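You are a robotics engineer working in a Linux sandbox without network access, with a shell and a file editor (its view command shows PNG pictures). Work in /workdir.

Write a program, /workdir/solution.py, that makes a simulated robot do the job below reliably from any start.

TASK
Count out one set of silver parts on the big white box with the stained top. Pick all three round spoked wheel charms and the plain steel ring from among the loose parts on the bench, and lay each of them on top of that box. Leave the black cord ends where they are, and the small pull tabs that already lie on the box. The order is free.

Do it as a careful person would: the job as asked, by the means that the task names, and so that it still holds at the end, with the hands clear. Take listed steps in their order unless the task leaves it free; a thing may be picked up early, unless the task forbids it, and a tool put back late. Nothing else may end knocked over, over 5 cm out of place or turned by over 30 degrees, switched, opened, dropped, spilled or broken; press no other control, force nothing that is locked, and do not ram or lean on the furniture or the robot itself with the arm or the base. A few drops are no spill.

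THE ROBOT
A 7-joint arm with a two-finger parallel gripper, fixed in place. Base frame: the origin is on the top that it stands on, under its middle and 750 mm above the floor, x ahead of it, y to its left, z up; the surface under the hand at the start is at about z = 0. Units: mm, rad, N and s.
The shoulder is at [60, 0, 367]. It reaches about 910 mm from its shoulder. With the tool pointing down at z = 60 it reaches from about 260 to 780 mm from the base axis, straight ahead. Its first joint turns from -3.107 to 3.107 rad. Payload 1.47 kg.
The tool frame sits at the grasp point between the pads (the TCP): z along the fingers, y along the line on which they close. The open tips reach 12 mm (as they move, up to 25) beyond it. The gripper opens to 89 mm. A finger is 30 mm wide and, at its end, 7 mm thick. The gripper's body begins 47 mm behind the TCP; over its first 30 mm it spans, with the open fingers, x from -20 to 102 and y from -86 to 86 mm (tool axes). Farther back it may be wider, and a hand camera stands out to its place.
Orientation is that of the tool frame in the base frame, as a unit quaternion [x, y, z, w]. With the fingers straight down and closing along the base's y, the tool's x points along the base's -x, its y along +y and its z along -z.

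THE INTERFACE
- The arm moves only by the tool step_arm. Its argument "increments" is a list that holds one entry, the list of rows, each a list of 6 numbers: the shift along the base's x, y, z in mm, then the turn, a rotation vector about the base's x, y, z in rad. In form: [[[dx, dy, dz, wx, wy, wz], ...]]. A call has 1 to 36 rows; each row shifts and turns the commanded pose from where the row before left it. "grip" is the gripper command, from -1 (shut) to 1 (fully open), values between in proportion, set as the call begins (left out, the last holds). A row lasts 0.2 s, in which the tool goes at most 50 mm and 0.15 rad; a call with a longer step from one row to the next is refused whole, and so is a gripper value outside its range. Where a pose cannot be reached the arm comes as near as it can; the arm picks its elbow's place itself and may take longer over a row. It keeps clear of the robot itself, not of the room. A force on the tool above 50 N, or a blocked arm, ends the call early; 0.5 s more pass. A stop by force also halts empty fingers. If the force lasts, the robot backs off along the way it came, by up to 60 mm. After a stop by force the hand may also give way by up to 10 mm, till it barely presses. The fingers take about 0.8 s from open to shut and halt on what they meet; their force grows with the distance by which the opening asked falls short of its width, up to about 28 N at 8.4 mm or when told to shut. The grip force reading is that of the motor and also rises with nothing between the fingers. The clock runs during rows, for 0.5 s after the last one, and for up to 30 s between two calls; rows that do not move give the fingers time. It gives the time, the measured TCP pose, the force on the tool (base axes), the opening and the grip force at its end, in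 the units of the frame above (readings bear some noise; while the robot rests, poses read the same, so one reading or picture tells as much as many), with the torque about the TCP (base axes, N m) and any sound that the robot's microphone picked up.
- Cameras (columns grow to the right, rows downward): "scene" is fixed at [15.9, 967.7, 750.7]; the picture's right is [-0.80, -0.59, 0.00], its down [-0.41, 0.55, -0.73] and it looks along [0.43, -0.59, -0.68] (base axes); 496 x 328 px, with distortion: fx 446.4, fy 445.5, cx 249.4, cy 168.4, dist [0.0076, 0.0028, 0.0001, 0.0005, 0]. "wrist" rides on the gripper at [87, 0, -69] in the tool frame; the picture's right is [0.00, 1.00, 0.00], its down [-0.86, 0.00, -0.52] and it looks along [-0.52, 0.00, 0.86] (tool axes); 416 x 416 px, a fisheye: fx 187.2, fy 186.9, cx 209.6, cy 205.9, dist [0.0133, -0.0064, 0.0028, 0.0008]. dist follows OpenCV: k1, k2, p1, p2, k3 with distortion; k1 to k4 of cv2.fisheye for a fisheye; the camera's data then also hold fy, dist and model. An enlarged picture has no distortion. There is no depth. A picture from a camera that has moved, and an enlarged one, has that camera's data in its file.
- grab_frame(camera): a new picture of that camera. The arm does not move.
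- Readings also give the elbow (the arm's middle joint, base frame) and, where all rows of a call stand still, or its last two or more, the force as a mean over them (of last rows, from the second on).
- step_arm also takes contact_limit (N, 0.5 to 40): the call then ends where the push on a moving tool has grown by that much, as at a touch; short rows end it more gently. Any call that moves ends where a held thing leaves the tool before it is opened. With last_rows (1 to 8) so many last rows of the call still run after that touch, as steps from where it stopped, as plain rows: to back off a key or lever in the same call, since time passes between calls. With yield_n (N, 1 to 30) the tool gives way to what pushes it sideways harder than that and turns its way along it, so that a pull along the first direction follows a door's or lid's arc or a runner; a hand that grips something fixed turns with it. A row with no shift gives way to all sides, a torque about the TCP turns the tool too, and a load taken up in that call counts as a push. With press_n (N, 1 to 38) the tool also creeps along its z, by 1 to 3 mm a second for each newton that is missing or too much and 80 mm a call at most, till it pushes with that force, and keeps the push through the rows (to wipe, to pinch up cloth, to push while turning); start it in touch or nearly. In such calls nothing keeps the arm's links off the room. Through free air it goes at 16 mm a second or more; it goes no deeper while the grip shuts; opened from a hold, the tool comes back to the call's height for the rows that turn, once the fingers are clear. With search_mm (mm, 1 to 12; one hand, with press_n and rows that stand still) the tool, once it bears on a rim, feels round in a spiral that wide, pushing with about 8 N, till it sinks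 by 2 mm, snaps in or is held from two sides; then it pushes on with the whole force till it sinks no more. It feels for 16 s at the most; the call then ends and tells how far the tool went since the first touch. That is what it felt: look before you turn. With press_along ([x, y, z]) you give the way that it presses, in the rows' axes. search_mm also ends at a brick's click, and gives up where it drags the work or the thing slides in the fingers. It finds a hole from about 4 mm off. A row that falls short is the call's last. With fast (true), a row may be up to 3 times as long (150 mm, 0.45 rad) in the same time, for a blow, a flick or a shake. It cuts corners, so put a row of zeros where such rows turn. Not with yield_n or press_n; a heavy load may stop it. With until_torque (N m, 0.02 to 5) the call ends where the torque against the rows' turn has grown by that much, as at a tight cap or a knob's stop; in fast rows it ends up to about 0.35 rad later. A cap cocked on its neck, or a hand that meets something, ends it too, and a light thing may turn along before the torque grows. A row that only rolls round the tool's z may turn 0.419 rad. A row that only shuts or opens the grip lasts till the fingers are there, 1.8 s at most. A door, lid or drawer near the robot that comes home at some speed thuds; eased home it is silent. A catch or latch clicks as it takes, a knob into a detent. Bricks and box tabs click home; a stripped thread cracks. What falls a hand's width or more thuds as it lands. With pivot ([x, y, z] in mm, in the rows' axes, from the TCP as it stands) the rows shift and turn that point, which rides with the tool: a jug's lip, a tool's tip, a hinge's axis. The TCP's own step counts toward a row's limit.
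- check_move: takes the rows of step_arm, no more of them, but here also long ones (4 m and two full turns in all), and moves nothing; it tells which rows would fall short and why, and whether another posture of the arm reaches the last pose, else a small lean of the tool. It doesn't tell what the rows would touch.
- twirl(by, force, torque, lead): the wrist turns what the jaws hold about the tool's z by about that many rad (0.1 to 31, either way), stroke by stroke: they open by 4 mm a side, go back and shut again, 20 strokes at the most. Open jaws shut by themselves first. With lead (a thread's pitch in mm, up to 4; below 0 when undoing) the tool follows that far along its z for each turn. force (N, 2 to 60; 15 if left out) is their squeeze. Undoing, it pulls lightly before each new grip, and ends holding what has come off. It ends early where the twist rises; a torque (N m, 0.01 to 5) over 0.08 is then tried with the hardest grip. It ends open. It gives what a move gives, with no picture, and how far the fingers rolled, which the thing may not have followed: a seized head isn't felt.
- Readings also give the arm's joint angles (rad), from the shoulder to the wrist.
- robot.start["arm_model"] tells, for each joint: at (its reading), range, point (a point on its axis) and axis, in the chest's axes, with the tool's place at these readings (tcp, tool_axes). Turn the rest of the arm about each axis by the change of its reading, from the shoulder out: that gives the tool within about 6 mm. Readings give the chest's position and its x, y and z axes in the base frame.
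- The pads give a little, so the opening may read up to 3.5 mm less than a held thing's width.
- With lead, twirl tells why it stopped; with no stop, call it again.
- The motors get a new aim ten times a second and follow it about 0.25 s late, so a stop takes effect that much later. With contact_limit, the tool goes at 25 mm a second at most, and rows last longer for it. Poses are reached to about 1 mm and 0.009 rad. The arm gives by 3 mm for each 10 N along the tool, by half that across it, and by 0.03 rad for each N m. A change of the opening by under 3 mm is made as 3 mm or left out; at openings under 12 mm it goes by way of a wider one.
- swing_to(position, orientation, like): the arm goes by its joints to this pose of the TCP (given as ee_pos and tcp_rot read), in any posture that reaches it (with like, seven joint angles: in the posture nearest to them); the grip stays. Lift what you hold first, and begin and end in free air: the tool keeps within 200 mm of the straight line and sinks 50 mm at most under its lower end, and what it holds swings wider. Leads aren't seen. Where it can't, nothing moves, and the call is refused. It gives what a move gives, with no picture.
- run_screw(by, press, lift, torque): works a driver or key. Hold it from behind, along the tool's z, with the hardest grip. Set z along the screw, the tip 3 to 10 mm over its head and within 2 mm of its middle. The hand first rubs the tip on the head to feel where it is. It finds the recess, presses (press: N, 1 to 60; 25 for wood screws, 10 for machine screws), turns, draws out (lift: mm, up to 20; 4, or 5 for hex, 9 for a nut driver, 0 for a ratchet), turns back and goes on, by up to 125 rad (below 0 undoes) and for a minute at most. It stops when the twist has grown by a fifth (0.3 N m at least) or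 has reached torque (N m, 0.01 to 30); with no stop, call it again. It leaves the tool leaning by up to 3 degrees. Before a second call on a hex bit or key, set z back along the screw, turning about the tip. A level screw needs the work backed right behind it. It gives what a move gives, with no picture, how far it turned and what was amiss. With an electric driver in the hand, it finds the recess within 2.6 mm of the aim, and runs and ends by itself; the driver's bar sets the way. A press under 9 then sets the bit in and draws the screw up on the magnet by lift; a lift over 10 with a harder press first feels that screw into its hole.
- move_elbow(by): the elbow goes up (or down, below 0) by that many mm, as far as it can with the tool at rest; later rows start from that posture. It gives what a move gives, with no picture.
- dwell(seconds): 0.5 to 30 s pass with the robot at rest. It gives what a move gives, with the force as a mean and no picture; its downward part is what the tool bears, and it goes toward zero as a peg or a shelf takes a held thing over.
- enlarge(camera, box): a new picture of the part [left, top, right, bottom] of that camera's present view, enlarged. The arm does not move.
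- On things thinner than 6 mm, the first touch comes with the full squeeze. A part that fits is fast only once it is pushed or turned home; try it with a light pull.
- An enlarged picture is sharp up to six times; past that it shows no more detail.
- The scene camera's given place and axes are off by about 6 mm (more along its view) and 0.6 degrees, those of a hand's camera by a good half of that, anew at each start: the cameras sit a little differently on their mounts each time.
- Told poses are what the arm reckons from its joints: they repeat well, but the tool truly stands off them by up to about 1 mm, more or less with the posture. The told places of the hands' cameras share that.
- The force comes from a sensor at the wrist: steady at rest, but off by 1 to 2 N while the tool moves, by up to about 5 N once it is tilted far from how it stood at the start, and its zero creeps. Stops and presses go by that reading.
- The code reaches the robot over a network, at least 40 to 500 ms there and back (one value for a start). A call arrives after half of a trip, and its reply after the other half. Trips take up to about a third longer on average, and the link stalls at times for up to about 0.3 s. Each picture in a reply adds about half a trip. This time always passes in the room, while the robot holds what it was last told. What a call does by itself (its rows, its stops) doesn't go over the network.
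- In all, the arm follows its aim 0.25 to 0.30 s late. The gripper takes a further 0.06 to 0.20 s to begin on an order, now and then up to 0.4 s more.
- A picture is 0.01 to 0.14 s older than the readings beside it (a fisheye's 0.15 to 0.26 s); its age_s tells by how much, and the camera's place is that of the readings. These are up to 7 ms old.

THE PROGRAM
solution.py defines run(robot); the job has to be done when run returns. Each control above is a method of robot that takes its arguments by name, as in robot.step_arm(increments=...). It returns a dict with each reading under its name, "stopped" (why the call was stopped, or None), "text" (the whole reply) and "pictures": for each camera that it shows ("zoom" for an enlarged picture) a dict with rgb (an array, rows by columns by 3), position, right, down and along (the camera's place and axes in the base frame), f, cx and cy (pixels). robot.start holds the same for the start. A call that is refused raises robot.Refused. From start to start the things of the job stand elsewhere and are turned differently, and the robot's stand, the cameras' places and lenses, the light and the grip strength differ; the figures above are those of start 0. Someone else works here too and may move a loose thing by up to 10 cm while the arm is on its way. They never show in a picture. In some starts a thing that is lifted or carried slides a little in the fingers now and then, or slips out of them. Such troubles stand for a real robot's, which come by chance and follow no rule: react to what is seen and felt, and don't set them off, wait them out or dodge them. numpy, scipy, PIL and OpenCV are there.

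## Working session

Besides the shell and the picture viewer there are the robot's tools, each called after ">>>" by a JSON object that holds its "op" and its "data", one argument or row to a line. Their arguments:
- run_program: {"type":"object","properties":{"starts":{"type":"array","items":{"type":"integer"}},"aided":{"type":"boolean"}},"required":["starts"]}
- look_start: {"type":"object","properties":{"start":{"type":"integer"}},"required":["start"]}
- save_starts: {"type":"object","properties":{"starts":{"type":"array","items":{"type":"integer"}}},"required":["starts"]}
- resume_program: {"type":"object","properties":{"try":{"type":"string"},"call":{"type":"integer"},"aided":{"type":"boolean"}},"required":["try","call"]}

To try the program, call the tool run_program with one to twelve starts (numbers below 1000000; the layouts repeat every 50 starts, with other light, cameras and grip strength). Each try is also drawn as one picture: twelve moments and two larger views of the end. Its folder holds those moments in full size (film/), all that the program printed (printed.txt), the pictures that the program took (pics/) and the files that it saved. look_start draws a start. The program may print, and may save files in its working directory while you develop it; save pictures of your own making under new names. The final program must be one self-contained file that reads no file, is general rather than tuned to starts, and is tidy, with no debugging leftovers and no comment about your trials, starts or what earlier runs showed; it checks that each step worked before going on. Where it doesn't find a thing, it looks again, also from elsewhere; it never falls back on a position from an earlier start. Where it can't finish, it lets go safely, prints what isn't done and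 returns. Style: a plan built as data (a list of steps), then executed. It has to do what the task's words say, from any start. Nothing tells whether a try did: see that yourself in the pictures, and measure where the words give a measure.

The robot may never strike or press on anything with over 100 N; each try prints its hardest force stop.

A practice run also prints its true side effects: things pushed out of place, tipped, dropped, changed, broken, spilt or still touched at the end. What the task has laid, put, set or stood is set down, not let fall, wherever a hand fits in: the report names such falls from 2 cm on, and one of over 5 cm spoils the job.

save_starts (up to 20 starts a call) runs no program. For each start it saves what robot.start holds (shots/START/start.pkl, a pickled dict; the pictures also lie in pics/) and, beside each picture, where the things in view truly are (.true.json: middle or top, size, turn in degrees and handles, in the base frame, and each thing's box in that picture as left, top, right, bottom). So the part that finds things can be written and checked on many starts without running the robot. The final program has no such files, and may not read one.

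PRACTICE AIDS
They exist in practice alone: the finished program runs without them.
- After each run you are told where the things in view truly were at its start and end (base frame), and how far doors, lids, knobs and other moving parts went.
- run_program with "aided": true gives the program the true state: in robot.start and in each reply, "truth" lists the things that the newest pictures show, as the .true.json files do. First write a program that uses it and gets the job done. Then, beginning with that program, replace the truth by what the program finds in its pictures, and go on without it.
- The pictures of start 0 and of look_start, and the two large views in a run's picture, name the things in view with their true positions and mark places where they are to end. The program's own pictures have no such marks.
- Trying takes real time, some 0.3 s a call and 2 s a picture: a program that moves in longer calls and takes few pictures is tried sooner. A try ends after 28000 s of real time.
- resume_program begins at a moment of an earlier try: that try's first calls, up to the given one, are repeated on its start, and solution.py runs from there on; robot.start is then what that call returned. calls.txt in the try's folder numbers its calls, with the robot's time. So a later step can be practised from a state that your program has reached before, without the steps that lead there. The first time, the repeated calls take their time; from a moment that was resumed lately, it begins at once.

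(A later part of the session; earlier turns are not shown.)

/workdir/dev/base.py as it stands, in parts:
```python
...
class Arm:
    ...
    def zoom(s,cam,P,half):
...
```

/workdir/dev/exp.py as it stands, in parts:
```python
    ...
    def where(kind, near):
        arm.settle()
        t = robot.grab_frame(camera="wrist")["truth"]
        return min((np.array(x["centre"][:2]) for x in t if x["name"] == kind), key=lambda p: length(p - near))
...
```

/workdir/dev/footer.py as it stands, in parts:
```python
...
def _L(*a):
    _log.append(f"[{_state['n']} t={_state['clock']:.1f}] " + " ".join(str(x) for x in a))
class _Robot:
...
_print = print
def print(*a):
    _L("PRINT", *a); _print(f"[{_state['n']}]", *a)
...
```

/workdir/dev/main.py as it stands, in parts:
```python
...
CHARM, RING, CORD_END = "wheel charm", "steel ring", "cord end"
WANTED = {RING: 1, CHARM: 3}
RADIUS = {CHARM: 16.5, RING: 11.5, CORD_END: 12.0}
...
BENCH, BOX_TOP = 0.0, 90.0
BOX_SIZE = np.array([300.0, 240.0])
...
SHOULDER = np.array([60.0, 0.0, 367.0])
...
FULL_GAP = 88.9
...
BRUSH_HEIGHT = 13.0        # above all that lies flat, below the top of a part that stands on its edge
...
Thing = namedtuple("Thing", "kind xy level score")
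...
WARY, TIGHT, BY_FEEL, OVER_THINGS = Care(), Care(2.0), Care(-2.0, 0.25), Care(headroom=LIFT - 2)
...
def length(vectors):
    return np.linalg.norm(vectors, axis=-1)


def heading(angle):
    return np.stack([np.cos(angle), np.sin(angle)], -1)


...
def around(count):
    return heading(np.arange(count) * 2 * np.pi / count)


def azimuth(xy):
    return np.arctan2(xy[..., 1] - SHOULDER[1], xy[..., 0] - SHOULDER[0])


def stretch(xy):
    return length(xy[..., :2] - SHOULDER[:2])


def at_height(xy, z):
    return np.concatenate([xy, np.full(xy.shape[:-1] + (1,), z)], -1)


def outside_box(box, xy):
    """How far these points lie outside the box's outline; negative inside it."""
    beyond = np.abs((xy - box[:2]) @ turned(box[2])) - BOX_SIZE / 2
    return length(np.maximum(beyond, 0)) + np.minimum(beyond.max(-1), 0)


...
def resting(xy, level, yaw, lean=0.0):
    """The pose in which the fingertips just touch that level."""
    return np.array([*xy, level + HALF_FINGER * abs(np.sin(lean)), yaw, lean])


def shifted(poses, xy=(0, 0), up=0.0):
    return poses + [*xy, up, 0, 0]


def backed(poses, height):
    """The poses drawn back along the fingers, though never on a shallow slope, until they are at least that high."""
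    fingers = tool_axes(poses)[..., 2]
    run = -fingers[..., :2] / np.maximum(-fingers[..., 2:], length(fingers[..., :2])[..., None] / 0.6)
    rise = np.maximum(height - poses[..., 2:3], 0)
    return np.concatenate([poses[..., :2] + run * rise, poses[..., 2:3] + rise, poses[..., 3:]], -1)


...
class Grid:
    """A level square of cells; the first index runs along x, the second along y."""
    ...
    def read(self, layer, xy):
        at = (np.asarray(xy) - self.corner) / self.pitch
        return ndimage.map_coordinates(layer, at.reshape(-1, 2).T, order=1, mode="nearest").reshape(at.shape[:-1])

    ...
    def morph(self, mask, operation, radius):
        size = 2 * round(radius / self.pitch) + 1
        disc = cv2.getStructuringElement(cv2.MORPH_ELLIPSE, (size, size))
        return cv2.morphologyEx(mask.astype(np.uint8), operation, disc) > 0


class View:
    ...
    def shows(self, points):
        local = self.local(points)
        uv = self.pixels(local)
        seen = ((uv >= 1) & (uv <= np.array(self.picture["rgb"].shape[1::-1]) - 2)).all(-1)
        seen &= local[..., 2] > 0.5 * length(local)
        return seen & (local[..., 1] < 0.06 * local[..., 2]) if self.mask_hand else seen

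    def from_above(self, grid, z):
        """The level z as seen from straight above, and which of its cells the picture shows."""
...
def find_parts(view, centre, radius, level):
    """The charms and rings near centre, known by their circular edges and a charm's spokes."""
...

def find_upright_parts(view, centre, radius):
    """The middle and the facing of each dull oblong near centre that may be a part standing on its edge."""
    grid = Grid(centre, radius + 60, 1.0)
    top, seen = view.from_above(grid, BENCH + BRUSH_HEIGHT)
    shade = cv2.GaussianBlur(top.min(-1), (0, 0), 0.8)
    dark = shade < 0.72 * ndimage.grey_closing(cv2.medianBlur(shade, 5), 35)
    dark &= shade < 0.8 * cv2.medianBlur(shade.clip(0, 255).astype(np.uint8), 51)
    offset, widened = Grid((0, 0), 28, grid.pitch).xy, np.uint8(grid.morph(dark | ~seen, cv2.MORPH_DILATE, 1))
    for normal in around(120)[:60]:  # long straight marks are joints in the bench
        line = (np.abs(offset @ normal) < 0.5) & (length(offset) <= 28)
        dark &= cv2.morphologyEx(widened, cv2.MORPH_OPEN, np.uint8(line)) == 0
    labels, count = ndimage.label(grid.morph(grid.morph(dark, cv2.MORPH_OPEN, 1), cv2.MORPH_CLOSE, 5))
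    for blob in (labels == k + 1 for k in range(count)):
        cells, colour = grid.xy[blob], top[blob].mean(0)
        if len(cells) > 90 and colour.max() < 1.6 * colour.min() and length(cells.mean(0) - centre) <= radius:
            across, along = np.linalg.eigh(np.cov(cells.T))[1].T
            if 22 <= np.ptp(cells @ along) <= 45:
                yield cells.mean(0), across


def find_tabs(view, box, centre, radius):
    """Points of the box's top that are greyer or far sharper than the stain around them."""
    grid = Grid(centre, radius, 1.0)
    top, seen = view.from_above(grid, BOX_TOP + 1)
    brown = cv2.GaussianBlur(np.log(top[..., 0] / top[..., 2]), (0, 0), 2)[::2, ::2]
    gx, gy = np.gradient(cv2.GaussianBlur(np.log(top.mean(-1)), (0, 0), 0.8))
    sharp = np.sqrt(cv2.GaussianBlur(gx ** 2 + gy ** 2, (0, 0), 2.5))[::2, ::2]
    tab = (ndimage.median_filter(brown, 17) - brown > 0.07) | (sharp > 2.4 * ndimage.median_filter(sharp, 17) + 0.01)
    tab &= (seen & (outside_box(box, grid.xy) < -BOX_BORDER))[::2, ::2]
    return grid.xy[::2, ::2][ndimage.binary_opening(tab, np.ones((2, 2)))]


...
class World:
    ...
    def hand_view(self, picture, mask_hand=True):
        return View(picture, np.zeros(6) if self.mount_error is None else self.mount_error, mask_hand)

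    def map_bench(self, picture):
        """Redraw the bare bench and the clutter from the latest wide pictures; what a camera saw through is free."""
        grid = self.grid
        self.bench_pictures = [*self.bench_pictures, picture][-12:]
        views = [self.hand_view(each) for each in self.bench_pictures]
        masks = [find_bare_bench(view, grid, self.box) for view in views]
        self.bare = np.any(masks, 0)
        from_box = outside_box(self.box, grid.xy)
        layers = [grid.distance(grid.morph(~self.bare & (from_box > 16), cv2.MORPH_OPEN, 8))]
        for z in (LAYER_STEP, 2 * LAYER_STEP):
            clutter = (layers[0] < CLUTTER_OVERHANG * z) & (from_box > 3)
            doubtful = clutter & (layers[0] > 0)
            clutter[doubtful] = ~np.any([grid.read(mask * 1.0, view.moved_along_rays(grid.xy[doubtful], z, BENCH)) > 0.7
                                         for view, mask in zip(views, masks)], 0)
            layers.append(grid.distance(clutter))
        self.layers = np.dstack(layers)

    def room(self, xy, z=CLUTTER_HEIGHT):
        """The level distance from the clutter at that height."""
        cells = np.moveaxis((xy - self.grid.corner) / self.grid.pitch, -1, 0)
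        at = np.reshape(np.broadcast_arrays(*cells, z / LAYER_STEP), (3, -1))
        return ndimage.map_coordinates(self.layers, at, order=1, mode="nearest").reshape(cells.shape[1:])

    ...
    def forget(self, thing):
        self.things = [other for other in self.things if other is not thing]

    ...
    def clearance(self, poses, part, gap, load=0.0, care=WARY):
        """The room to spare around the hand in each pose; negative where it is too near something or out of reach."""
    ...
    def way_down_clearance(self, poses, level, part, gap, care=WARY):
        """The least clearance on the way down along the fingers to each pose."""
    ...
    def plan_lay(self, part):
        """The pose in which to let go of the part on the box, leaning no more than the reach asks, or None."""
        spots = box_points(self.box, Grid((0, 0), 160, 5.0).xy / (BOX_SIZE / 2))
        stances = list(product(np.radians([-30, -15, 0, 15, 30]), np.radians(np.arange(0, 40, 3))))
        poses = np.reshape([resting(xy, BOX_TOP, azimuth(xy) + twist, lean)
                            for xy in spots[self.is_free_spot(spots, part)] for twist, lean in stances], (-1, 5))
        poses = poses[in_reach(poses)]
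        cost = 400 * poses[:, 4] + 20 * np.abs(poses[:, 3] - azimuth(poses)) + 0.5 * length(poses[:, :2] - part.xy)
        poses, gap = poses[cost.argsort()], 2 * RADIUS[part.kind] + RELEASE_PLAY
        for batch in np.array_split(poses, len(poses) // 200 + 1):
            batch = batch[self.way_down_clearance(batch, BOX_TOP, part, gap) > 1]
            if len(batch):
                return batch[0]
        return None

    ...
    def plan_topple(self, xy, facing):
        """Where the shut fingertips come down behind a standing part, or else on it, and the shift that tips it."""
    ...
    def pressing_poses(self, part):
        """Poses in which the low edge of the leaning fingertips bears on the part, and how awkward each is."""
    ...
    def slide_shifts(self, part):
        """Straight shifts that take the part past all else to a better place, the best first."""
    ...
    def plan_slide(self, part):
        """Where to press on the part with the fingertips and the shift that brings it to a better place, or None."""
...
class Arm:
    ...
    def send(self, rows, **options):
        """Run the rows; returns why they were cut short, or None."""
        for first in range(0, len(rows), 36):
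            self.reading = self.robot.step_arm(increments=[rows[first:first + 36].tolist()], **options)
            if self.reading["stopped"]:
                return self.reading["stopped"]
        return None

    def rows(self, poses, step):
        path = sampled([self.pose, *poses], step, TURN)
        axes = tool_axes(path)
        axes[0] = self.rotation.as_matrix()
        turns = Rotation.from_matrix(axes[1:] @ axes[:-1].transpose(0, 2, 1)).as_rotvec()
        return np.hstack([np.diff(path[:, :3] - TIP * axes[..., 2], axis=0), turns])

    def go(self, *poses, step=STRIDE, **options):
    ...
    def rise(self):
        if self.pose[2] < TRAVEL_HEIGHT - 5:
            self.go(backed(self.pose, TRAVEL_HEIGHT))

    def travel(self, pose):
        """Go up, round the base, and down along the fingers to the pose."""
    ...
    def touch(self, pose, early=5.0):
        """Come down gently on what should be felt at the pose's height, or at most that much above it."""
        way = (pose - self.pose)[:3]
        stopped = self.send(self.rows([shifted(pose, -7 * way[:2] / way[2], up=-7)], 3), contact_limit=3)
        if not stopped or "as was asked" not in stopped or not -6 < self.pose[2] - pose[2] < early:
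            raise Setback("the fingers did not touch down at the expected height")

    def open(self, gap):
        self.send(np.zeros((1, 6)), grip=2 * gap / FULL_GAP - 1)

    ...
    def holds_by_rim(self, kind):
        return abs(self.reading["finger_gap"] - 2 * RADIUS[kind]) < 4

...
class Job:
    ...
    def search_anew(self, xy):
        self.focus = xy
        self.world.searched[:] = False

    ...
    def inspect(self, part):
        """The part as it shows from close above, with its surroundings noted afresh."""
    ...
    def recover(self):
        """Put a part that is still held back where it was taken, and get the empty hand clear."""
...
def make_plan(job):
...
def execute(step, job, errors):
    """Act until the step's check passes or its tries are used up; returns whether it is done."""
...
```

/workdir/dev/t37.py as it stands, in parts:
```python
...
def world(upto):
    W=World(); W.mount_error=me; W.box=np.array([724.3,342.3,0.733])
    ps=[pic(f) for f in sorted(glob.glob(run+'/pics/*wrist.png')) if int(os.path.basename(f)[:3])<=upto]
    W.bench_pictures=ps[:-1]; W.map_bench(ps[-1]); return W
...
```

```bash
cd /workdir && cat > dev/h_stand.py <<'EOF'

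def true_charms(robot):
    r = robot.grab_frame(camera="scene")
    return [(t["centre"], t["yaw"], t["tilt"]) for t in r.get("truth", []) if t["name"] == CHARM]
def stand(job, part, xy, yaw):
    arm, W = job.arm, job.world
    part = job.inspect(part)
    lg, lr = np.radians(62), np.radians(-28)
    yaws = azimuth(part.xy) + np.radians(np.arange(-120, 121, 10))
    poses = np.array([resting(part.xy + 15 * np.cos(lg) * heading(y), BENCH, y, lg) for y in yaws])
    sp = W.way_down_clearance(poses, BENCH, part, 47.0)
    if sp.max() <= 0: return _print("no grasp")
    g = poses[np.where(sp > 0, np.minimum(sp, 8) - np.abs(yaws - azimuth(part.xy)), -99).argmax()]
    rel = np.array([*(xy + 14 * np.cos(lr) * heading(yaw)), 16.5 - 14 * np.sin(-lr), yaw, lr])
    if W.way_down_clearance(rel[None], BENCH, part, 40.0, TIGHT)[0] <= 0: return _print("no release")
    arm.open(47.0); arm.travel(backed(g, g[2] + 10)); arm.touch(g)
    arm.send(np.zeros((3, 6)), press_n=3, press_along=[0, 0, -1]); arm.send(np.zeros((5, 6)), press_n=3, press_along=[0, 0, -1], grip=-1)
    if not arm.holds_by_rim(CHARM): _print("missed"); return job.recover()
    arm.go(shifted(arm.pose, up=20), step=10); W.forget(part)
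    arm.travel(shifted(rel, up=10)); arm.send(arm.rows([shifted(rel, up=-3)], 2), contact_limit=2)
    arm.open(42.0); arm.go(backed(arm.pose, 50), step=6); arm.rise(); arm.open(FULL_GAP)
    return True
_topple = Job.topple
def _topple_logged(job, xy, facing):
    near = lambda: [c for c in true_charms(job.arm.robot) if length(np.array(c[0][:2]) - xy) < 70]
    before = near(); plan = job.world.plan_topple(xy, facing)
    try:
        _topple(job, xy, facing)
    finally:
        _print("topple", xy.round(), "wall", outside_box(job.world.box, xy).round(), plan and (round(length(plan[1]) - 15), round(np.degrees(plan[0][4])), plan[1].round().tolist()), before, "->", near())
Job.topple = _topple_logged
def run(robot):
    robot = _Robot(robot)
    try:
        job = Job(robot); W = job.world; plan = make_plan(job); errors = (Setback, robot.Refused)
        for step in plan[:4]: execute(step, job, errors)
        rng = np.random.default_rng(int(abs(robot.start["pictures"]["wrist"]["rgb"].astype(int).sum())) % 100000)
        normals = heading(W.box[2] + np.arange(4) * np.pi / 2); halves = np.tile(BOX_SIZE / 2, 2)
        k = np.argmax([min(W.room(W.box[:2] + n * (h + 100), BENCH), 100) - stretch(W.box[:2] + n * h) / 10 for n, h in zip(normals, halves)])
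        n, h, w = normals[k], halves[k], halves[(k + 1) % 4]; t = np.array([-n[1], n[0]]); t *= np.sign(t @ (W.box[:2] - SHOULDER[:2]))
        last = None
        for a in (0.15, -0.3, -0.75):
            for part in sorted([p for p in W.things if p.kind == CHARM and p.level == BENCH], key=lambda p: -stretch(p.xy)):
                d = rng.uniform(*DIST); xy = W.box[:2] + n * (h + d) + a * w * t
                yaw = azimuth(xy) + (np.arctan2(n[1], n[0]) + rng.uniform(-0.3, 0.3) - azimuth(xy) + np.pi) % (2 * np.pi) - np.pi
                try:
                    if stand(job, part, xy, yaw): last = xy; _print("stood", xy.round(), round(d)); break
                except errors as e:
                    _print("stand:", e); job.recover()
        _print("standing:", true_charms(robot))
        job.search_anew(W.box[:2] if last is None else last)
        for step in plan[4:]:
            if not execute(step._replace(tries=min(step.tries, 10)), job, errors): print("Not done:", step.name); break
    except Exception:
        _L(_tb.format_exc()); _print(_tb.format_exc()[-900:])
    open("log.txt", "w").write("\n".join(_log) + "\n")
DIST = 10, 40
EOF
cat dev/main.py dev/footer.py dev/h_stand.py > solution.py
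```

```text
(no output)
```

>>> {"op": "run_program", "data": {
  "starts": [8,41],
  "aided": true
}}

```text
start 8: the program ran to its end; ended at 481 s after 266 calls; force stops 0; side effects: wheel charm was dropped, not set down; wheel charm was let fall 15 cm into its place; picture: runs/042_start8/film.png
truly, at the start (base frame, mm): wheel charm middle [300.0, 273.0, 2.0], turned 97.0 degrees; white counting box top top [723.0, 340.0, 90.0], turned -138.0 degrees; wheel charm middle [477.0, 482.0, 2.0], turned -166.0 degrees; wheel charm middle [342.0, 471.0, 2.0], turned -167.0 degrees; steel ring middle [254.0, 289.0, 2.0], turned 27.0 degrees; zip pull tab middle [617.0, 276.0, 91.0], turned -65.0 degrees; cord end middle [452.0, 246.0, 9.0], turned 32.0 degrees; zip pull tab middle [505.0, 260.0, 14.0], turned 97.0 degrees; zip pull tab middle [451.0, 230.0, 11.0], turned 153.0 degrees; zip pull tab middle [488.0, 222.0, 16.0], turned 125.0 degrees; zip pull tab middle [452.0, 206.0, 16.0], turned -70.0 degrees; cord end middle [434.0, 221.0, 9.0], turned 27.0 degrees; long zip puller middle [425.0, 199.0, 17.0], turned -43.0 degrees; teardrop zip puller middle [463.0, 207.0, 14.0], turned 167.0 degrees; zip pull tab middle [414.0, 199.0, 14.0], turned 19.0 degrees; zip pull tab middle [523.0, 238.0, 14.0], turned -169.0 degrees
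truly, at the end (base frame, mm): wheel charm middle [642.0, 373.0, 92.0], turned 105.0 degrees; white counting box top top [723.0, 340.0, 90.0], turned -138.0 degrees; wheel charm middle [611.0, 347.0, 92.0], turned -166.0 degrees; wheel charm middle [407.0, 252.0, 2.0], turned -103.0 degrees; steel ring middle [583.0, 323.0, 92.0], turned 57.0 degrees; cord end middle [384.0, 179.0, 9.0], turned -16.0 degrees; cord end middle [385.0, 166.0, 9.0], turned 7.0 degrees; cord end middle [397.0, 186.0, 9.0], turned -34.0 degrees; cord end middle [393.0, 154.0, 9.0], turned -9.0 degrees; cord end middle [379.0, 132.0, 9.0], turned -95.0 degrees; zip pull tab middle [389.0, 128.0, 14.0], turned -36.0 degrees; long zip puller middle [425.0, 199.0, 17.0], turned -43.0 degrees; cord end middle [395.0, 142.0, 9.0], turned -1.0 degrees; cord end middle [408.0, 162.0, 9.0], turned -21.0 degrees; cord end middle [415.0, 175.0, 9.0], turned -134.0 degrees; zip pull tab middle [423.0, 166.0, 15.0], turned 178.0 degrees
no grasp
no release
no release
no grasp
stand: stopped in row 15: the held thing left the tool; the commanded pose is now the measured one
no release
no grasp
stood [544. 372.] 23
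standing: [([546.0, 376.0, 16.0], -129.0, 90), ([477.0, 482.0, 2.0], -166.0, 0), ([407.0, 252.0, 2.0], -103.0, 180)]
topple [546. 376.] wall 25.0 (15, 60, [-23.0, 19.0]) [([546.0, 376.0, 16.0], -129.0, 90)] -> [([533.0, 386.0, 2.0], 159.0, 180)]
[228] lay wheel charm 3 of 3 on the box: the hand cannot get at a wheel charm
[234] lay wheel charm 3 of 3 on the box: the hand cannot get at a wheel charm
[240] lay wheel charm 3 of 3 on the box: the hand cannot get at a wheel charm
[246] lay wheel charm 3 of 3 on the box: the hand cannot get at a wheel charm
[252] lay wheel charm 3 of 3 on the box: the hand cannot get at a wheel charm
[266] Not done: lay wheel charm 3 of 3 on the box

start 41: the program ran to its end; ended at 683 s after 335 calls; force stops 0; side effects: none; picture: runs/042_start41/film.png
truly, at the start (base frame, mm): wheel charm middle [288.0, 315.0, 2.0], turned 117.0 degrees; white counting box top top [723.0, 340.0, 90.0], turned -138.0 degrees; wheel charm middle [492.0, 422.0, 2.0], turned -115.0 degrees; wheel charm middle [365.0, 510.0, 2.0], turned 58.0 degrees; steel ring middle [546.0, 551.0, 2.0], turned 99.0 degrees; cord end middle [262.0, 446.0, 5.0], turned -95.0 degrees; cord end middle [384.0, 179.0, 9.0], turned -16.0 degrees; cord end middle [397.0, 186.0, 9.0], turned -34.0 degrees; cord end middle [431.0, 460.0, 5.0], turned -135.0 degrees; cord end middle [434.0, 221.0, 9.0], turned 27.0 degrees; cord end middle [385.0, 166.0, 9.0], turned 7.0 degrees; long zip puller middle [425.0, 199.0, 17.0], turned -43.0 degrees; zip pull tab middle [451.0, 230.0, 11.0], turned 153.0 degrees; cord end middle [393.0, 154.0, 9.0], turned -9.0 degrees; zip pull tab middle [452.0, 206.0, 16.0], turned -70.0 degrees; zip pull tab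 middle [423.0, 166.0, 15.0], turned 178.0 degrees
truly, at the end (base frame, mm): wheel charm middle [588.0, 327.0, 92.0], turned 116.0 degrees; white counting box top top [723.0, 340.0, 90.0], turned -138.0 degrees; wheel charm middle [553.0, 364.0, 16.0], turned 36.0 degrees; wheel charm middle [641.0, 373.0, 92.0], turned 39.0 degrees; steel ring middle [611.0, 354.0, 92.0], turned 100.0 degrees; cord end middle [384.0, 179.0, 9.0], turned -16.0 degrees; cord end middle [397.0, 186.0, 9.0], turned -34.0 degrees; cord end middle [385.0, 166.0, 9.0], turned 7.0 degrees; zip pull tab middle [414.0, 199.0, 14.0], turned 19.0 degrees; long zip puller middle [425.0, 199.0, 17.0], turned -43.0 degrees; cord end middle [393.0, 154.0, 9.0], turned -9.0 degrees; cord end middle [379.0, 132.0, 9.0], turned -95.0 degrees; zip pull tab middle [389.0, 128.0, 14.0], turned -36.0 degrees; cord end middle [415.0, 175.0, 9.0], turned -134.0 degrees; cord end middle [408.0, 162.0, 9.0], turned -21.0 degrees; zip pull tab middle [423.0, 166.0, 15.0], turned 178.0 degrees
no release
no release
no release
no release
stood [597. 417.] 21
stood [553. 364.] 11
standing: [([288.0, 315.0, 2.0], 117.0, 0), ([553.0, 364.0, 16.0], 36.0, 90), ([594.0, 416.0, 16.0], 42.0, 90)]
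topple [595. 418.] wall 23.0 (10, 44, [-17.0, 18.0]) [([553.0, 364.0, 16.0], 36.0, 90), ([594.0, 416.0, 16.0], 42.0, 90)] -> [([553.0, 364.0, 16.0], 36.0, 90), ([598.0, 412.0, 2.0], 114.0, 0)]
topple [122. 639.] wall 513.0 (30, 0, [19.0, 41.0]) [] -> []
[335] Not done: lay wheel charm 3 of 3 on the box
```

```bash
cd /workdir/dev && cp main.py ../solution.py && cat > t40.py <<'EOF'
from main import *; from ds import *
import os, time, sys
np.set_printoptions(precision=2,suppress=True,linewidth=170)
def world(run,upto=999):
    log=open(run+'/log.txt').read().splitlines()
    nums=lambda s:np.array([float(x) for x in re.findall(r'-?\d+\.\d*',s)])
    me=nums([l for l in log if '] mount' in l][0].split('mount')[1])[:6]; me[3:]=np.radians(me[3:])
    W=World(); W.mount_error=me; W.box=nums([l for l in log if '] box [' in l][-1].split('box')[1])[:3]
    ps=[pic(f) for f in sorted(glob.glob(run+'/pics/*wrist.png')) if int(os.path.basename(f)[:3])<=upto]
    W.bench_pictures=ps[:-1]; W.map_bench(ps[-1]); return W
def show(run,c,z,first,r=70,maxn=4,step=1):
    W=world(run); ims=[]; c=np.array(c,float)
    for f in sorted(glob.glob(run+'/pics/*zoom.png')):
        n=int(os.path.basename(f)[:3])
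        if n<first: continue
        v=W.hand_view(pic(f))
        if not v.shows(at_height(c,z)) or v.place[2]>400: continue
        up=[(a.round(1),b.round(2)) for a,b in find_upright_parts(v,c,25)]
        print(n,v.place.round(),up,[(p.kind,p.xy.round(),round(p.score,2)) for p in find_parts(v,c,25,0.)])
        g=Grid(c,r,0.5); top,seen=v.from_above(g,z); im=(top*seen[...,None]).clip(0,255).astype(np.uint8)[...,::-1].copy()
        im[np.abs(outside_box(W.box,g.xy))<0.3]=(0,0,255); im[np.abs(W.room(g.xy,0.))<0.3]=(255,0,0); im[np.abs(W.room(g.xy,55.))<0.3]=(0,255,0); im[np.abs(W.room(g.xy,110.))<0.3]=(0,255,255)
        ims.append(im)
    ims=ims[::step][:maxn]
    while len(ims)<maxn: ims.append(ims[0]*0)
    return np.hstack(ims)
if __name__=='__main__':
    a=show('../runs/042_start41',(553,364),13.,280); print()
    b=show('../runs/042_start8',(407,252),2.,250)
    cv2.imwrite('m1.png',np.vstack([a,b]))
EOF
python3 t40.py
```

```text
282 [638. 497. 273.] [] []
286 [629. 504. 273.] [] []
299 [624. 501. 274.] [] []
303 [615. 508. 273.] [] []
330 [613. 535. 354.] [] []
342 [495. 440. 353.] [] []

261 [427. 420. 351.] [(array([407.4, 261.7]), array([ 0.31, -0.95]))] [('wheel charm', array([406., 252.]), 0.63)]
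265 [391. 337. 271.] [(array([406.7, 258.2]), array([ 0.14, -0.99]))] [('wheel charm', array([406., 251.]), 0.67)]
272 [391. 337. 272.] [(array([406.1, 258.1]), array([ 0.23, -0.97]))] [('wheel charm', array([405., 252.]), 0.68)]
278 [389. 336. 271.] [(array([406.3, 258. ]), array([ 0.2 , -0.98]))] [('wheel charm', array([406., 252.]), 0.7)]
284 [389. 337. 271.] [(array([406.6, 258.1]), array([ 0.13, -0.99]))] [('wheel charm', array([406., 251.]), 0.68)]
291 [390. 335. 273.] [(array([407. , 258.3]), array([ 0.14, -0.99]))] [('wheel charm', array([406., 251.]), 0.65)]
306 [311. 291. 352.] [] [('wheel charm', array([406., 251.]), 0.56)]
```

View /workdir/dev/m1.png

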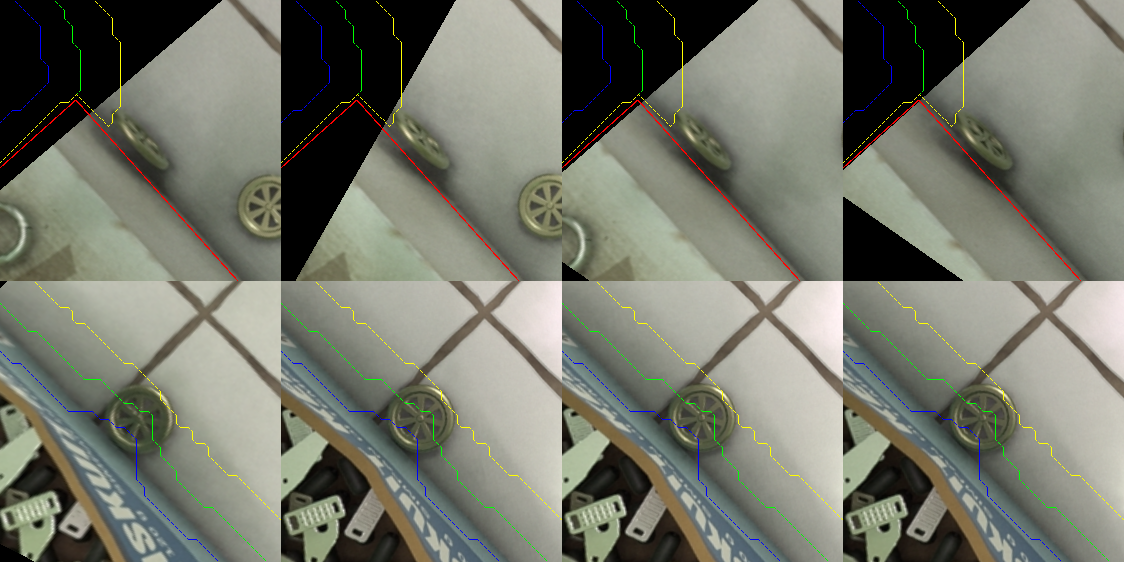

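```bash
cd /workdir/dev && cat > t41.py <<'EOF'
from t40 import *
def stages(view, centre, radius=20):
    grid = Grid(centre, radius + 60, 1.0)
    top, seen = view.from_above(grid, BENCH + BRUSH_HEIGHT)
    shade = cv2.GaussianBlur(top.min(-1), (0, 0), 0.8)
    dark = shade < 0.72 * ndimage.grey_closing(cv2.medianBlur(shade, 5), 35)
    dark &= shade < 0.8 * cv2.medianBlur(shade.clip(0, 255).astype(np.uint8), 51)
    d0=dark.copy()
    offset, widened = Grid((0, 0), 28, grid.pitch).xy, np.uint8(grid.morph(dark | ~seen, cv2.MORPH_DILATE, 1))
    for normal in around(120)[:60]:
        line = (np.abs(offset @ normal) < 0.5) & (length(offset) <= 28)
        dark &= cv2.morphologyEx(widened, cv2.MORPH_OPEN, np.uint8(line)) == 0
    fin=grid.morph(grid.morph(dark, cv2.MORPH_OPEN, 1), cv2.MORPH_CLOSE, 5)
    g=lambda m:np.dstack([m*255]*3).astype(np.uint8)
    return np.vstack([(top*seen[...,None]).clip(0,255).astype(np.uint8)[...,::-1],g(d0),g(fin)])
run='../runs/042_start41'; W=world(run)
cv2.imwrite('m1.png',np.hstack([stages(W.hand_view(pic(f'{run}/pics/{n}_zoom.png')),np.array([553.,364])) for n in (282,299,303,330,342)]))
run='../runs/042_start8'; W=world(run,292)
part=Thing(CHARM,np.array([406.,251.5]),BENCH,1); W.things=[part]
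print(W.room(part.xy,0.),W.room(part.xy,55.),W.room(part.xy,110.),len(W.slide_shifts(part)))
poses,aw=W.pressing_poses(part)
for care in (TIGHT,BY_FEEL): print(W.clearance(poses,part,0.0,care=care).max(),W.way_down_clearance(poses,BENCH,part,0.0,care).max())
EOF
python3 t41.py
```

```text
4.224873734152917 -6.162570384968221 -18.838834764831844 40
-12.685102717938687 -12.685102717938687
-4.762456461795953 -4.762456461795953
```

View /workdir/dev/m1.png

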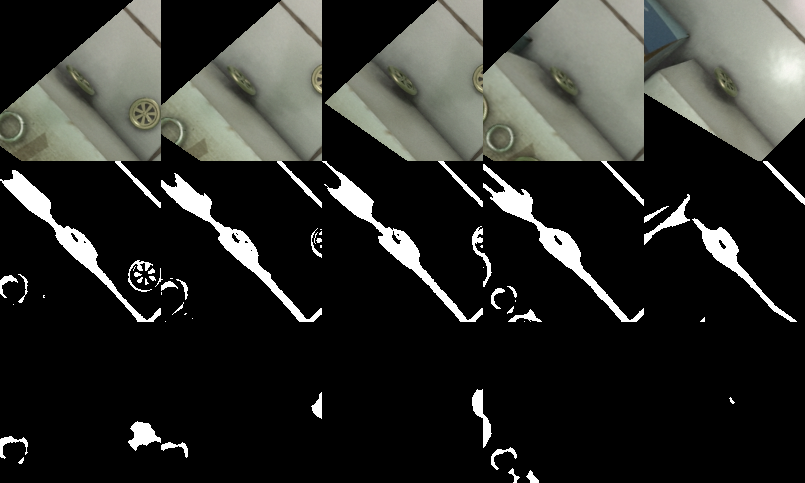

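```bash
cd /workdir/dev && python3 - <<'EOF'
s=open('main.py').read()
a=s.index("    shade = cv2.GaussianBlur(top.min(-1), (0, 0), 0.8)\n    dark = shade < 0.72"); b=s.index("    labels, count = ndimage.label(grid.morph(grid.morph(dark, cv2.MORPH_OPEN, 1), cv2.MORPH_CLOSE, 5))")
s=s[:a]+'''    shade = cv2.GaussianBlur(top.min(-1), (0, 0), 0.8)
    offset, widened = Grid((0, 0), 28, grid.pitch).xy, cv2.erode(shade * seen, np.ones((3, 3)))
    lines = [np.uint8((np.abs(offset @ normal) < 0.5) & (length(offset) <= 28)) for normal in around(120)[:60]]
    long_marks = np.min([cv2.morphologyEx(widened, cv2.MORPH_CLOSE, line) for line in lines], 0)  # joints and shadows
    dark = (shade < 0.75 * long_marks) & (shade < 0.8 * cv2.medianBlur(shade.clip(0, 255).astype(np.uint8), 51))
'''+s[b:]
s=s.replace('''        self.bare = np.any(masks, 0)
''','''        under_parts = [length(grid.xy - part.xy) < RADIUS[part.kind] + 2
                       for part in self.things if part.level == BENCH and part.kind in WANTED]
        self.bare = np.any(masks + under_parts, 0)
''')
open('main.py','w').write(s)
EOF
cat > t42.py <<'EOF'
from t40 import *
import main_v8
run='../runs/042_start8'; W=world(run,292)
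part=Thing(CHARM,np.array([406.,251.5]),BENCH,1); W.things=[part]; W.map_bench(W.bench_pictures.pop())
print(W.room(part.xy,0.),W.room(part.xy,55.),W.room(part.xy,110.),W.plan_slide(part))
poses,aw=W.pressing_poses(part)
for care in (TIGHT,BY_FEEL): print(W.clearance(poses,part,0.0,care=care).max(),W.way_down_clearance(poses,BENCH,part,0.0,care).max())
import t37
for run,W,c,first,last in (('../runs/042_start41',None,(553,364),230,999),('../runs/042_start41',None,(594,416),190,262),('../runs/042_start8',None,(546,376),140,200),('../runs/037_start40',t37.world(233),(701,517),175,999),('../runs/023_start16',None,(378,450),0,999)):
    try: W=W or world(run)
    except Exception as e: print(e); continue
    c=np.array(c,float); print(run,c)
    for f in sorted(glob.glob(run+'/pics/*zoom.png')):
        n=int(os.path.basename(f)[:3]); v=W.hand_view(pic(f))
        if not first<=n<=last or not v.shows(at_height(c+20*around(4),13.)).all() or v.place[2]>400: continue
        fm=lambda r:[((a-c).round(1).tolist(),round(np.degrees(np.arctan2(b[1],b[0]))%180)) for a,b in r]
        print('  ',n,(v.place[:2]-c).round(),fm(main_v8.find_upright_parts(v,c,25)),'|',fm(find_upright_parts(v,c,25)),[p.kind for p in find_parts(v,c,15,0.)])
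EOF
python3 t42.py 2>&1 | cut -c1-170 | head -70
```

```text
18.576237921249266 -0.6035533905932737 -18.838834764831844 (array([408.13, 249.95,  12.82,   2.51,  -0.63]), array([-103.92,   60.  ]))
-8.00034530452615 -8.00034530452615
10.490849964094355 10.490849964094355
../runs/042_start41 [553. 364.]
   231 [ 15. 131.] [] | [([13.0, 0.1], 138)] []
   244 [ 87. 131.] [] | [([13.7, 2.4], 139)] []
   249 [ 93. 127.] [] | [([13.2, 2.3], 140)] []
   263 [ 78. 128.] [] | [([13.9, 2.4], 140)] []
   267 [ 84. 132.] [] | [([13.9, 2.7], 136)] []
   282 [ 85. 133.] [] | [([13.9, 2.9], 136)] []
   286 [ 76. 140.] [] | [([13.4, 1.4], 143)] []
   299 [ 71. 137.] [] | [([14.2, 2.4], 141)] []
   303 [ 62. 144.] [] | [([14.4, 1.8], 141)] []
   330 [ 60. 171.] [] | [([12.7, 1.9], 137)] []
   342 [-58.  76.] [] | [] []
../runs/042_start41 [594. 416.]
   231 [-26.  79.] [([0.8, 1.9], 133)] | [([0.8, 2.6], 130)] []
   244 [46. 79.] [([6.1, 1.8], 127)] | [([11.2, -2.8], 66)] ['wheel charm']
   249 [52. 75.] [([6.2, 1.8], 130)] | [] ['wheel charm']
../runs/042_start8 [546. 376.]
   193 [ 34. 131.] [([0.2, -0.4], 141)] | [] []
../runs/037_start40 [701. 517.]
   186 [-92.  15.] [([1.4, 0.9], 129)] | [([1.7, 1.9], 127)] []
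   220 [-91.  20.] [] | [] []
   233 [-112.   47.] [([1.5, 1.8], 126)] | [([2.0, 2.2], 123)] []
   285 [-223.    3.] [([0.7, 1.2], 119)] | [([0.5, 1.8], 115)] []
   320 [-193.  -23.] [([0.7, 1.6], 122)] | [([1.3, 2.0], 120)] []
   343 [-170. -121.] [([-0.4, -0.8], 133)] | [] []
   389 [-61. -20.] [([1.2, 0.5], 130)] | [] []
   417 [-222.    3.] [([0.7, 1.5], 119)] | [([0.0, 2.4], 118)] []
../runs/023_start16 [378. 450.]
   285 [174. 133.] [] | [] []
   306 [-41. 150.] [([1.0, 1.2], 82)] | [([1.1, 1.3], 82)] []
   317 [51. 70.] [([3.6, -12.5], 132)] | [([3.6, -12.5], 129)] []
   320 [  13. -100.] [([-1.8, -24.7], 18)] | [] []
   324 [ 67. 115.] [([4.0, -10.5], 132)] | [([4.0, -10.5], 136)] []
   327 [ 100. -128.] [([5.3, -20.8], 39)] | [([5.2, -20.8], 45)] []
   330 [-37. 148.] [] | [] []
   333 [ 17. -37.] [] | [] []
   336 [-89. -23.] [([-2.7, -11.7], 67)] | [] []
   347 [50. 53.] [([3.8, -13.6], 128)] | [([4.1, -14.2], 122)] []
   371 [110.  44.] [] | [] []
   388 [ 32. -18.] [] | [] []
   493 [-61. -24.] [] | [] []
   505 [-177.  155.] [] | [] []
   568 [   2. -145.] [] | [] []
```

```bash
cd /workdir/dev && python3 - <<'EOF'
s=open('main.py').read(); o=open('main_v8.py').read()
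k0="def find_upright_parts"; k1="def find_tabs"
s=s[:s.index(k0)]+o[o.index(k0):o.index(k1)]+s[s.index(k1):]
open('main.py','w').write(s)
EOF
diff main_v8.py main.py; cd ..; grep -n "PRINT\|TOPPLE" runs/042_start8/log.txt | cut -c1-120 | head; sed -i 's/^FOCUS, TRIES = .*/FOCUS, TRIES = (420., 290.), 5/' dev/h_resume.py; cat dev/main.py dev/footer.py dev/h_resume.py > solution.py; sed -n 226,232p runs/042_start8/calls.txt
```

```text
45a46
> LEANS = np.radians([15, 20, 25, 30, 36, 44, 52, 60])  # for working with the fingertips near a wall or far out
447c448,450
<         self.bare = np.any(masks, 0)
---
>         under_parts = [length(grid.xy - part.xy) < RADIUS[part.kind] + 2
>                        for part in self.things if part.level == BENCH and part.kind in WANTED]
>         self.bare = np.any(masks + under_parts, 0)
625a629,634
>     def yaws_at(self, xy):
>         """Headings for the hand at this place: square to the box's walls, and all round in small steps."""
>         outward = azimuth(xy)
>         square_to_box = (self.box[2] - outward + np.arange(4) * np.pi / 2 + np.pi) % (2 * np.pi) - np.pi
>         return outward + np.r_[square_to_box, np.radians(np.arange(-156, 157, 12))]
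> 
627,628c636,637
<         """The two poses between which the shut fingers tip a standing part towards free bench, or None."""
<         stances = list(product((0.0, 0.3, -0.3, 0.55, -0.55), azimuth(xy) + np.radians(np.arange(-150, 151, 15))))
---
>         """Where the shut fingertips come down behind a standing part, or else on it, and the shift that tips it."""
>         stances = product(np.r_[0, np.ravel([LEANS, -LEANS], "F")], self.yaws_at(xy))
630,632c639,643
<         for way in sorted((facing, -facing), key=lambda way: -self.free_bench(xy + 25 * way)):
<             starts, ends = shifted(poses, -30 * way), shifted(poses, 2 * way)
<             spare = np.minimum(*(self.way_down_clearance(each, BENCH, None, 0.0) for each in (starts, ends)))
---
>         ways = sorted((facing, -facing), key=lambda way: -self.free_bench(xy + 25 * way))
>         for way, run_up in product(ways, (30, 22, 15, 10, 5, 0, -6)):
>             starts, shift = shifted(poses, -run_up * way), (run_up + 15) * way
>             spare = np.minimum(*(self.way_down_clearance(each, BENCH, None, 0.0, TIGHT)
>                                  for each in (starts, shifted(starts, shift), shifted(starts, up=NEAR))))
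634c645
<                 return starts[(spare > 0).argmax()], ends[(spare > 0).argmax()]
---
>                 return starts[np.where(spare > 0, np.minimum(spare, 6) - 8 * np.abs(poses[:, 4]), -99).argmax()], shift
639,643c650
<         outward = azimuth(part.xy)
<         square_to_box = (self.box[2] - outward + np.arange(4) * np.pi / 2 + np.pi) % (2 * np.pi) - np.pi
<         yaws = outward + np.r_[square_to_box, np.radians(np.arange(-156, 157, 12))]
<         leans = np.radians([15, 20, 25, 30, 36, 44, 52, 60])
<         off_middles = np.linspace(0, RADIUS[part.kind] - 7, 4)
---
>         yaws, off_middles = self.yaws_at(part.xy), np.linspace(0, RADIUS[part.kind] - 7, 4)
645c652
<         for yaw, lean, side, off_middle, aside in product(yaws, leans, (1, -1), off_middles, PRESS_ASIDE[part.kind]):
---
>         for yaw, lean, side, off_middle, aside in product(yaws, LEANS, (1, -1), off_middles, PRESS_ASIDE[part.kind]):
956a964
>         start, shift = plan
958,959c966,968
<         arm.travel(plan[0])
<         arm.creep(plan[1])
---
>         arm.travel(shifted(start, up=NEAR))
>         arm.send(arm.rows([start], 3), contact_limit=3)
>         arm.go(shifted(arm.pose, shift, up=-2), step=5, contact_limit=8)
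56:[162 t=283.2] TOPPLE (array([546.23, 375.66]), array([-0.78,  0.63])) (array([557.88, 366.21,  25.99,  -0.83,   1.05]
57:[162 t=283.2] TOPPLE (array([546.23, 375.66]), array([-0.78,  0.63])) (array([557.88, 366.21,  25.99,  -0.83,   1.05]
87:[228 t=417.5] PRINT lay wheel charm 3 of 3 on the box: the hand cannot get at a wheel charm
92:[234 t=426.9] PRINT lay wheel charm 3 of 3 on the box: the hand cannot get at a wheel charm
97:[240 t=436.6] PRINT lay wheel charm 3 of 3 on the box: the hand cannot get at a wheel charm
102:[246 t=445.7] PRINT lay wheel charm 3 of 3 on the box: the hand cannot get at a wheel charm
107:[252 t=455.0] PRINT lay wheel charm 3 of 3 on the box: the hand cannot get at a wheel charm
111:[266 t=478.4] PRINT Not done: lay wheel charm 3 of 3 on the box
226 417.5 s dwell
227 417.6 s grab_frame
228 419.9 s enlarge
229 423.6 s dwell
230 424.4 s step_arm
231 425.9 s step_arm
232 426.9 s dwell
```

>>> {"op": "resume_program", "data": {
  "try": "042_start8",
  "call": 229,
  "aided": true
}}

```text
start 8: the program ran to its end; ended at 732 s after 163 calls; force stops 0; side effects: none; picture: runs/043_start8/film.png
truly, at the start (base frame, mm): wheel charm middle [300.0, 273.0, 2.0], turned 97.0 degrees; white counting box top top [723.0, 340.0, 90.0], turned -138.0 degrees; wheel charm middle [477.0, 482.0, 2.0], turned -166.0 degrees; wheel charm middle [342.0, 471.0, 2.0], turned -167.0 degrees; steel ring middle [254.0, 289.0, 2.0], turned 27.0 degrees; zip pull tab middle [617.0, 276.0, 91.0], turned -65.0 degrees; cord end middle [452.0, 246.0, 9.0], turned 32.0 degrees; zip pull tab middle [505.0, 260.0, 14.0], turned 97.0 degrees; zip pull tab middle [451.0, 230.0, 11.0], turned 153.0 degrees; zip pull tab middle [488.0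, 222.0, 16.0], turned 125.0 degrees; zip pull tab middle [452.0, 206.0, 16.0], turned -70.0 degrees; cord end middle [434.0, 221.0, 9.0], turned 27.0 degrees; long zip puller middle [425.0, 199.0, 17.0], turned -43.0 degrees; teardrop zip puller middle [463.0, 207.0, 14.0], turned 167.0 degrees; zip pull tab middle [414.0, 199.0, 14.0], turned 19.0 degrees; zip pull tab middle [523.0, 238.0, 14.0], turned -169.0 degrees
truly, at the end (base frame, mm): wheel charm middle [642.0, 373.0, 92.0], turned 105.0 degrees; white counting box top top [723.0, 340.0, 90.0], turned -138.0 degrees; wheel charm middle [611.0, 347.0, 92.0], turned -166.0 degrees; wheel charm middle [648.0, 310.0, 92.0], turned -159.0 degrees; steel ring middle [583.0, 323.0, 92.0], turned 57.0 degrees; open parts carton middle [526.0, 134.0, 72.0], turned -135.0 degrees; long zip puller middle [425.0, 199.0, 17.0], turned -43.0 degrees; zip pull tab middle [423.0, 166.0, 15.0], turned 178.0 degrees; zip pull tab middle [441.0, 168.0, 16.0], turned -35.0 degrees; zip pull tab middle [414.0, 199.0, 14.0], turned 19.0 degrees; zip pull tab middle [414.0, 118.0, 16.0], turned -160.0 degrees; zip pull tab middle [389.0, 128.0, 14.0], turned -36.0 degrees; long zip puller middle [461.0, 173.0, 18.0], turned -20.0 degrees; zip pull tab middle [442.0, 155.0, 13.0], turned -17.0 degrees; zip pull tab middle [452.0, 206.0, 16.0], turned -70.0 degrees; cord end middle [397.0, 186.0, 9.0], turned -34.0 degrees
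[120] lay wheel charm 3 of 3 on the box: stopped in row 6: the held thing left the tool; the commanded pose is now the measured one
[129] Not done: lay wheel charm 3 of 3 on the box
```

```bash
cd /workdir && cp dev/main.py solution.py; cut -c1-230 runs/043_start8/log.txt | grep -v "near" | head -40
```

```text
[3 t=429.5] SPOT [706.   328.     0.73] 1100
[9 t=437.9] box [721.09 340.92   0.73] [-1.91  0.92] wh(608,349)s0.84e[ 3.1 -2.3] wh(640,375)s0.82e[ 2. -2.] st(580,325)s0.77e[ 2.7 -2.2] tabs 404
[13 t=444.7] bench [384. 356.] 145 wh(403,251)s0.61e[3.9 0.8] co(429,461)
[33 t=478.3] mount [ 1.21 -1.1   2.53] [ 0.02  0.21 -0.17] 0.23 6
[39 t=485.0] box [722.58 339.87   0.73] [-0.42 -0.13] wh(641,373)s0.83e[0.9 0.1] wh(609,347)s0.82e[ 1.8 -0.4] st(582,324)s0.74e[ 1.3 -0.5] tabs 646
[43 t=493.0] bench [403.15 251.2 ] 105 wh(405,251)s0.73e[1.6 0.9] co(429,461)
[43 t=493.0] lay [686.53 327.6   90.     0.48   0.  ]
[43 t=493.0] grasp wheel charm None
[43 t=493.0] SLIDE (array([407.55, 249.58,  12.82,   2.51,  -0.63]), array([-115.91,   31.06]))
[47 t=510.1] send 38 {'contact_limit': 4} -> [402.84 251.99  20.16   2.51  -0.63] gap 0.0 F [0.4, 0.0, 0.6] 
[48 t=511.7] send 6 {'contact_limit': 3} -> [407.75 249.74  12.67   2.51  -0.63] gap 0.0 F [0.9, -0.2, 1.6] stopped in row 5: the force on the tool changed by as much a
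[49 t=517.8] send 27 {'press_n': 3, 'press_along': [0, 0, -1]} -> [292.36 279.8    9.42   2.52  -0.63] gap 0.0 F [0.9, -0.3, 1.4] 
[56 t=526.8] bench [347.46 266.66] 120 wh(388,256)s0.68e[ 1.2 -0. ] co(429,461)
[60 t=531.8] bench [387.81 256.01] 105 wh(388,256)s0.72e[ 1. -0.] co(429,461)
[60 t=531.8] lay [683.56 338.37  90.     0.5    0.  ]
[60 t=531.8] grasp wheel charm None
[60 t=531.8] SLIDE (array([390.18, 254.55,  12.82,   2.55,  -0.63]), array([-96.59,  25.88]))
[64 t=548.6] send 38 {'contact_limit': 4} -> [387.52 257.65  20.54   2.55  -0.63] gap 0.0 F [0.4, -0.1, 0.3] 
[65 t=550.3] send 6 {'contact_limit': 3} -> [390.03 254.72  12.64   2.54  -0.63] gap 0.0 F [0.6, -0.3, 1.1] stopped in row 5: the force on the tool changed by as much a
[66 t=555.5] send 23 {'press_n': 3, 'press_along': [0, 0, -1]} -> [293.8  279.6    9.19   2.54  -0.63] gap 0.0 F [2.3, -0.8, 4.1] 
[73 t=564.5] bench [339.7  268.96] 120 wh(371,260)s0.74e[1.8 0.5] co(429,461)
[77 t=569.3] bench [371.17 260.5 ] 105 wh(371,260)s0.73e[1.6 0.6] co(429,461)
[77 t=569.3] lay [683.56 338.37  90.     0.5    0.  ]
[77 t=569.3] grasp wheel charm None
[77 t=569.3] SLIDE (array([382.81, 256.27,  12.82,   2.79,  -0.63]), array([-77.27,  20.71]))
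[81 t=587.7] send 38 {'contact_limit': 4} -> [379.3  256.42  20.39   2.78  -0.63] gap 0.0 F [0.3, -0.1, 0.6] 
[82 t=589.4] send 6 {'contact_limit': 3} -> [383.64 256.37  12.82   2.79  -0.63] gap 0.0 F [0.7, 0.0, 0.8] stopped in row 5: the force on the tool changed by as much a
[83 t=593.6] send 18 {'press_n': 3, 'press_along': [0, 0, -1]} -> [306.64 277.47   9.72   2.79  -0.63] gap 0.0 F [0.6, -0.1, 0.5] 
[90 t=603.6] bench [332.78 270.8 ] 120 wh(332,272)s0.72e[2.1 0.6] co(429,461)
[94 t=608.5] bench [331.94 272.36] 105 wh(332,272)s0.74e[1.8 0.9] co(429,461)
[94 t=608.5] lay [683.56 338.37  90.     0.5    0.  ]
[94 t=608.5] grasp wheel charm None
[94 t=608.5] SLIDE (array([343.41, 263.02,   7.88,   2.46,  -0.26]), array([-38.64,  10.35]))
[97 t=626.2] send 35 {'contact_limit': 4} -> [342.49 264.61  15.9    2.46  -0.26] gap 0.0 F [0.4, 0.1, 0.1] 
[98 t=627.9] send 6 {'contact_limit': 3} -> [343.22 262.61   7.7    2.46  -0.26] gap 0.0 F [0.5, -0.1, 0.6] stopped in row 5: the force on the tool changed by as much a
[99 t=630.5] send 10 {'press_n': 3, 'press_along': [0, 0, -1]} -> [304.42 273.81   7.6    2.46  -0.26] gap 0.0 F [0.7, 0.1, 0.6] 
[106 t=639.7] bench [312.83 277.31] 120 wh(303,282)s0.76e[1.2 0.1] co(429,461)
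[110 t=645.2] bench [302.76 281.87] 105 wh(303,281)s0.74e[1.4 0.6] co(429,461)
[110 t=645.2] lay [683.56 338.37  90.     0.5    0.  ]
[110 t=645.2] grasp wheel charm [302.62 281.43   0.     1.28   0.  ]
```

```bash
cd /workdir && python3 - <<'EOF'
s=open('dev/h_stand.py').read()
s=s.replace('''    rel = np.array([*(xy + 14 * np.cos(lr) * heading(yaw)), 16.5 - 14 * np.sin(-lr), yaw, lr])
    if W.way_down_clearance(rel[None], BENCH, part, 40.0, TIGHT)[0] <= 0: return _print("no release")
''','''    for yaw in yaw + np.array([0, .25, -.25, .5, -.5, .75, -.75, 1., -1.]):
        rel = np.array([*(xy + 14 * np.cos(lr) * heading(yaw)), 16.5 - 14 * np.sin(-lr), yaw, lr])
        if W.way_down_clearance(rel[None], BENCH, part, 40.0, TIGHT)[0] > 0: break
    else: return None
''').replace('return _print("no grasp")','return None').replace('DIST = 10, 40','DIST = 17, 50').replace('for a in (0.15, -0.3, -0.75):','for a in (0.1, -0.3, -0.7):')
s=s.replace('min(step.tries, 10)','min(step.tries, 14)')
open('dev/h_stand.py','w').write(s)
EOF
cat dev/main.py dev/footer.py dev/h_stand.py > solution.py
```

```text
(no output)
```

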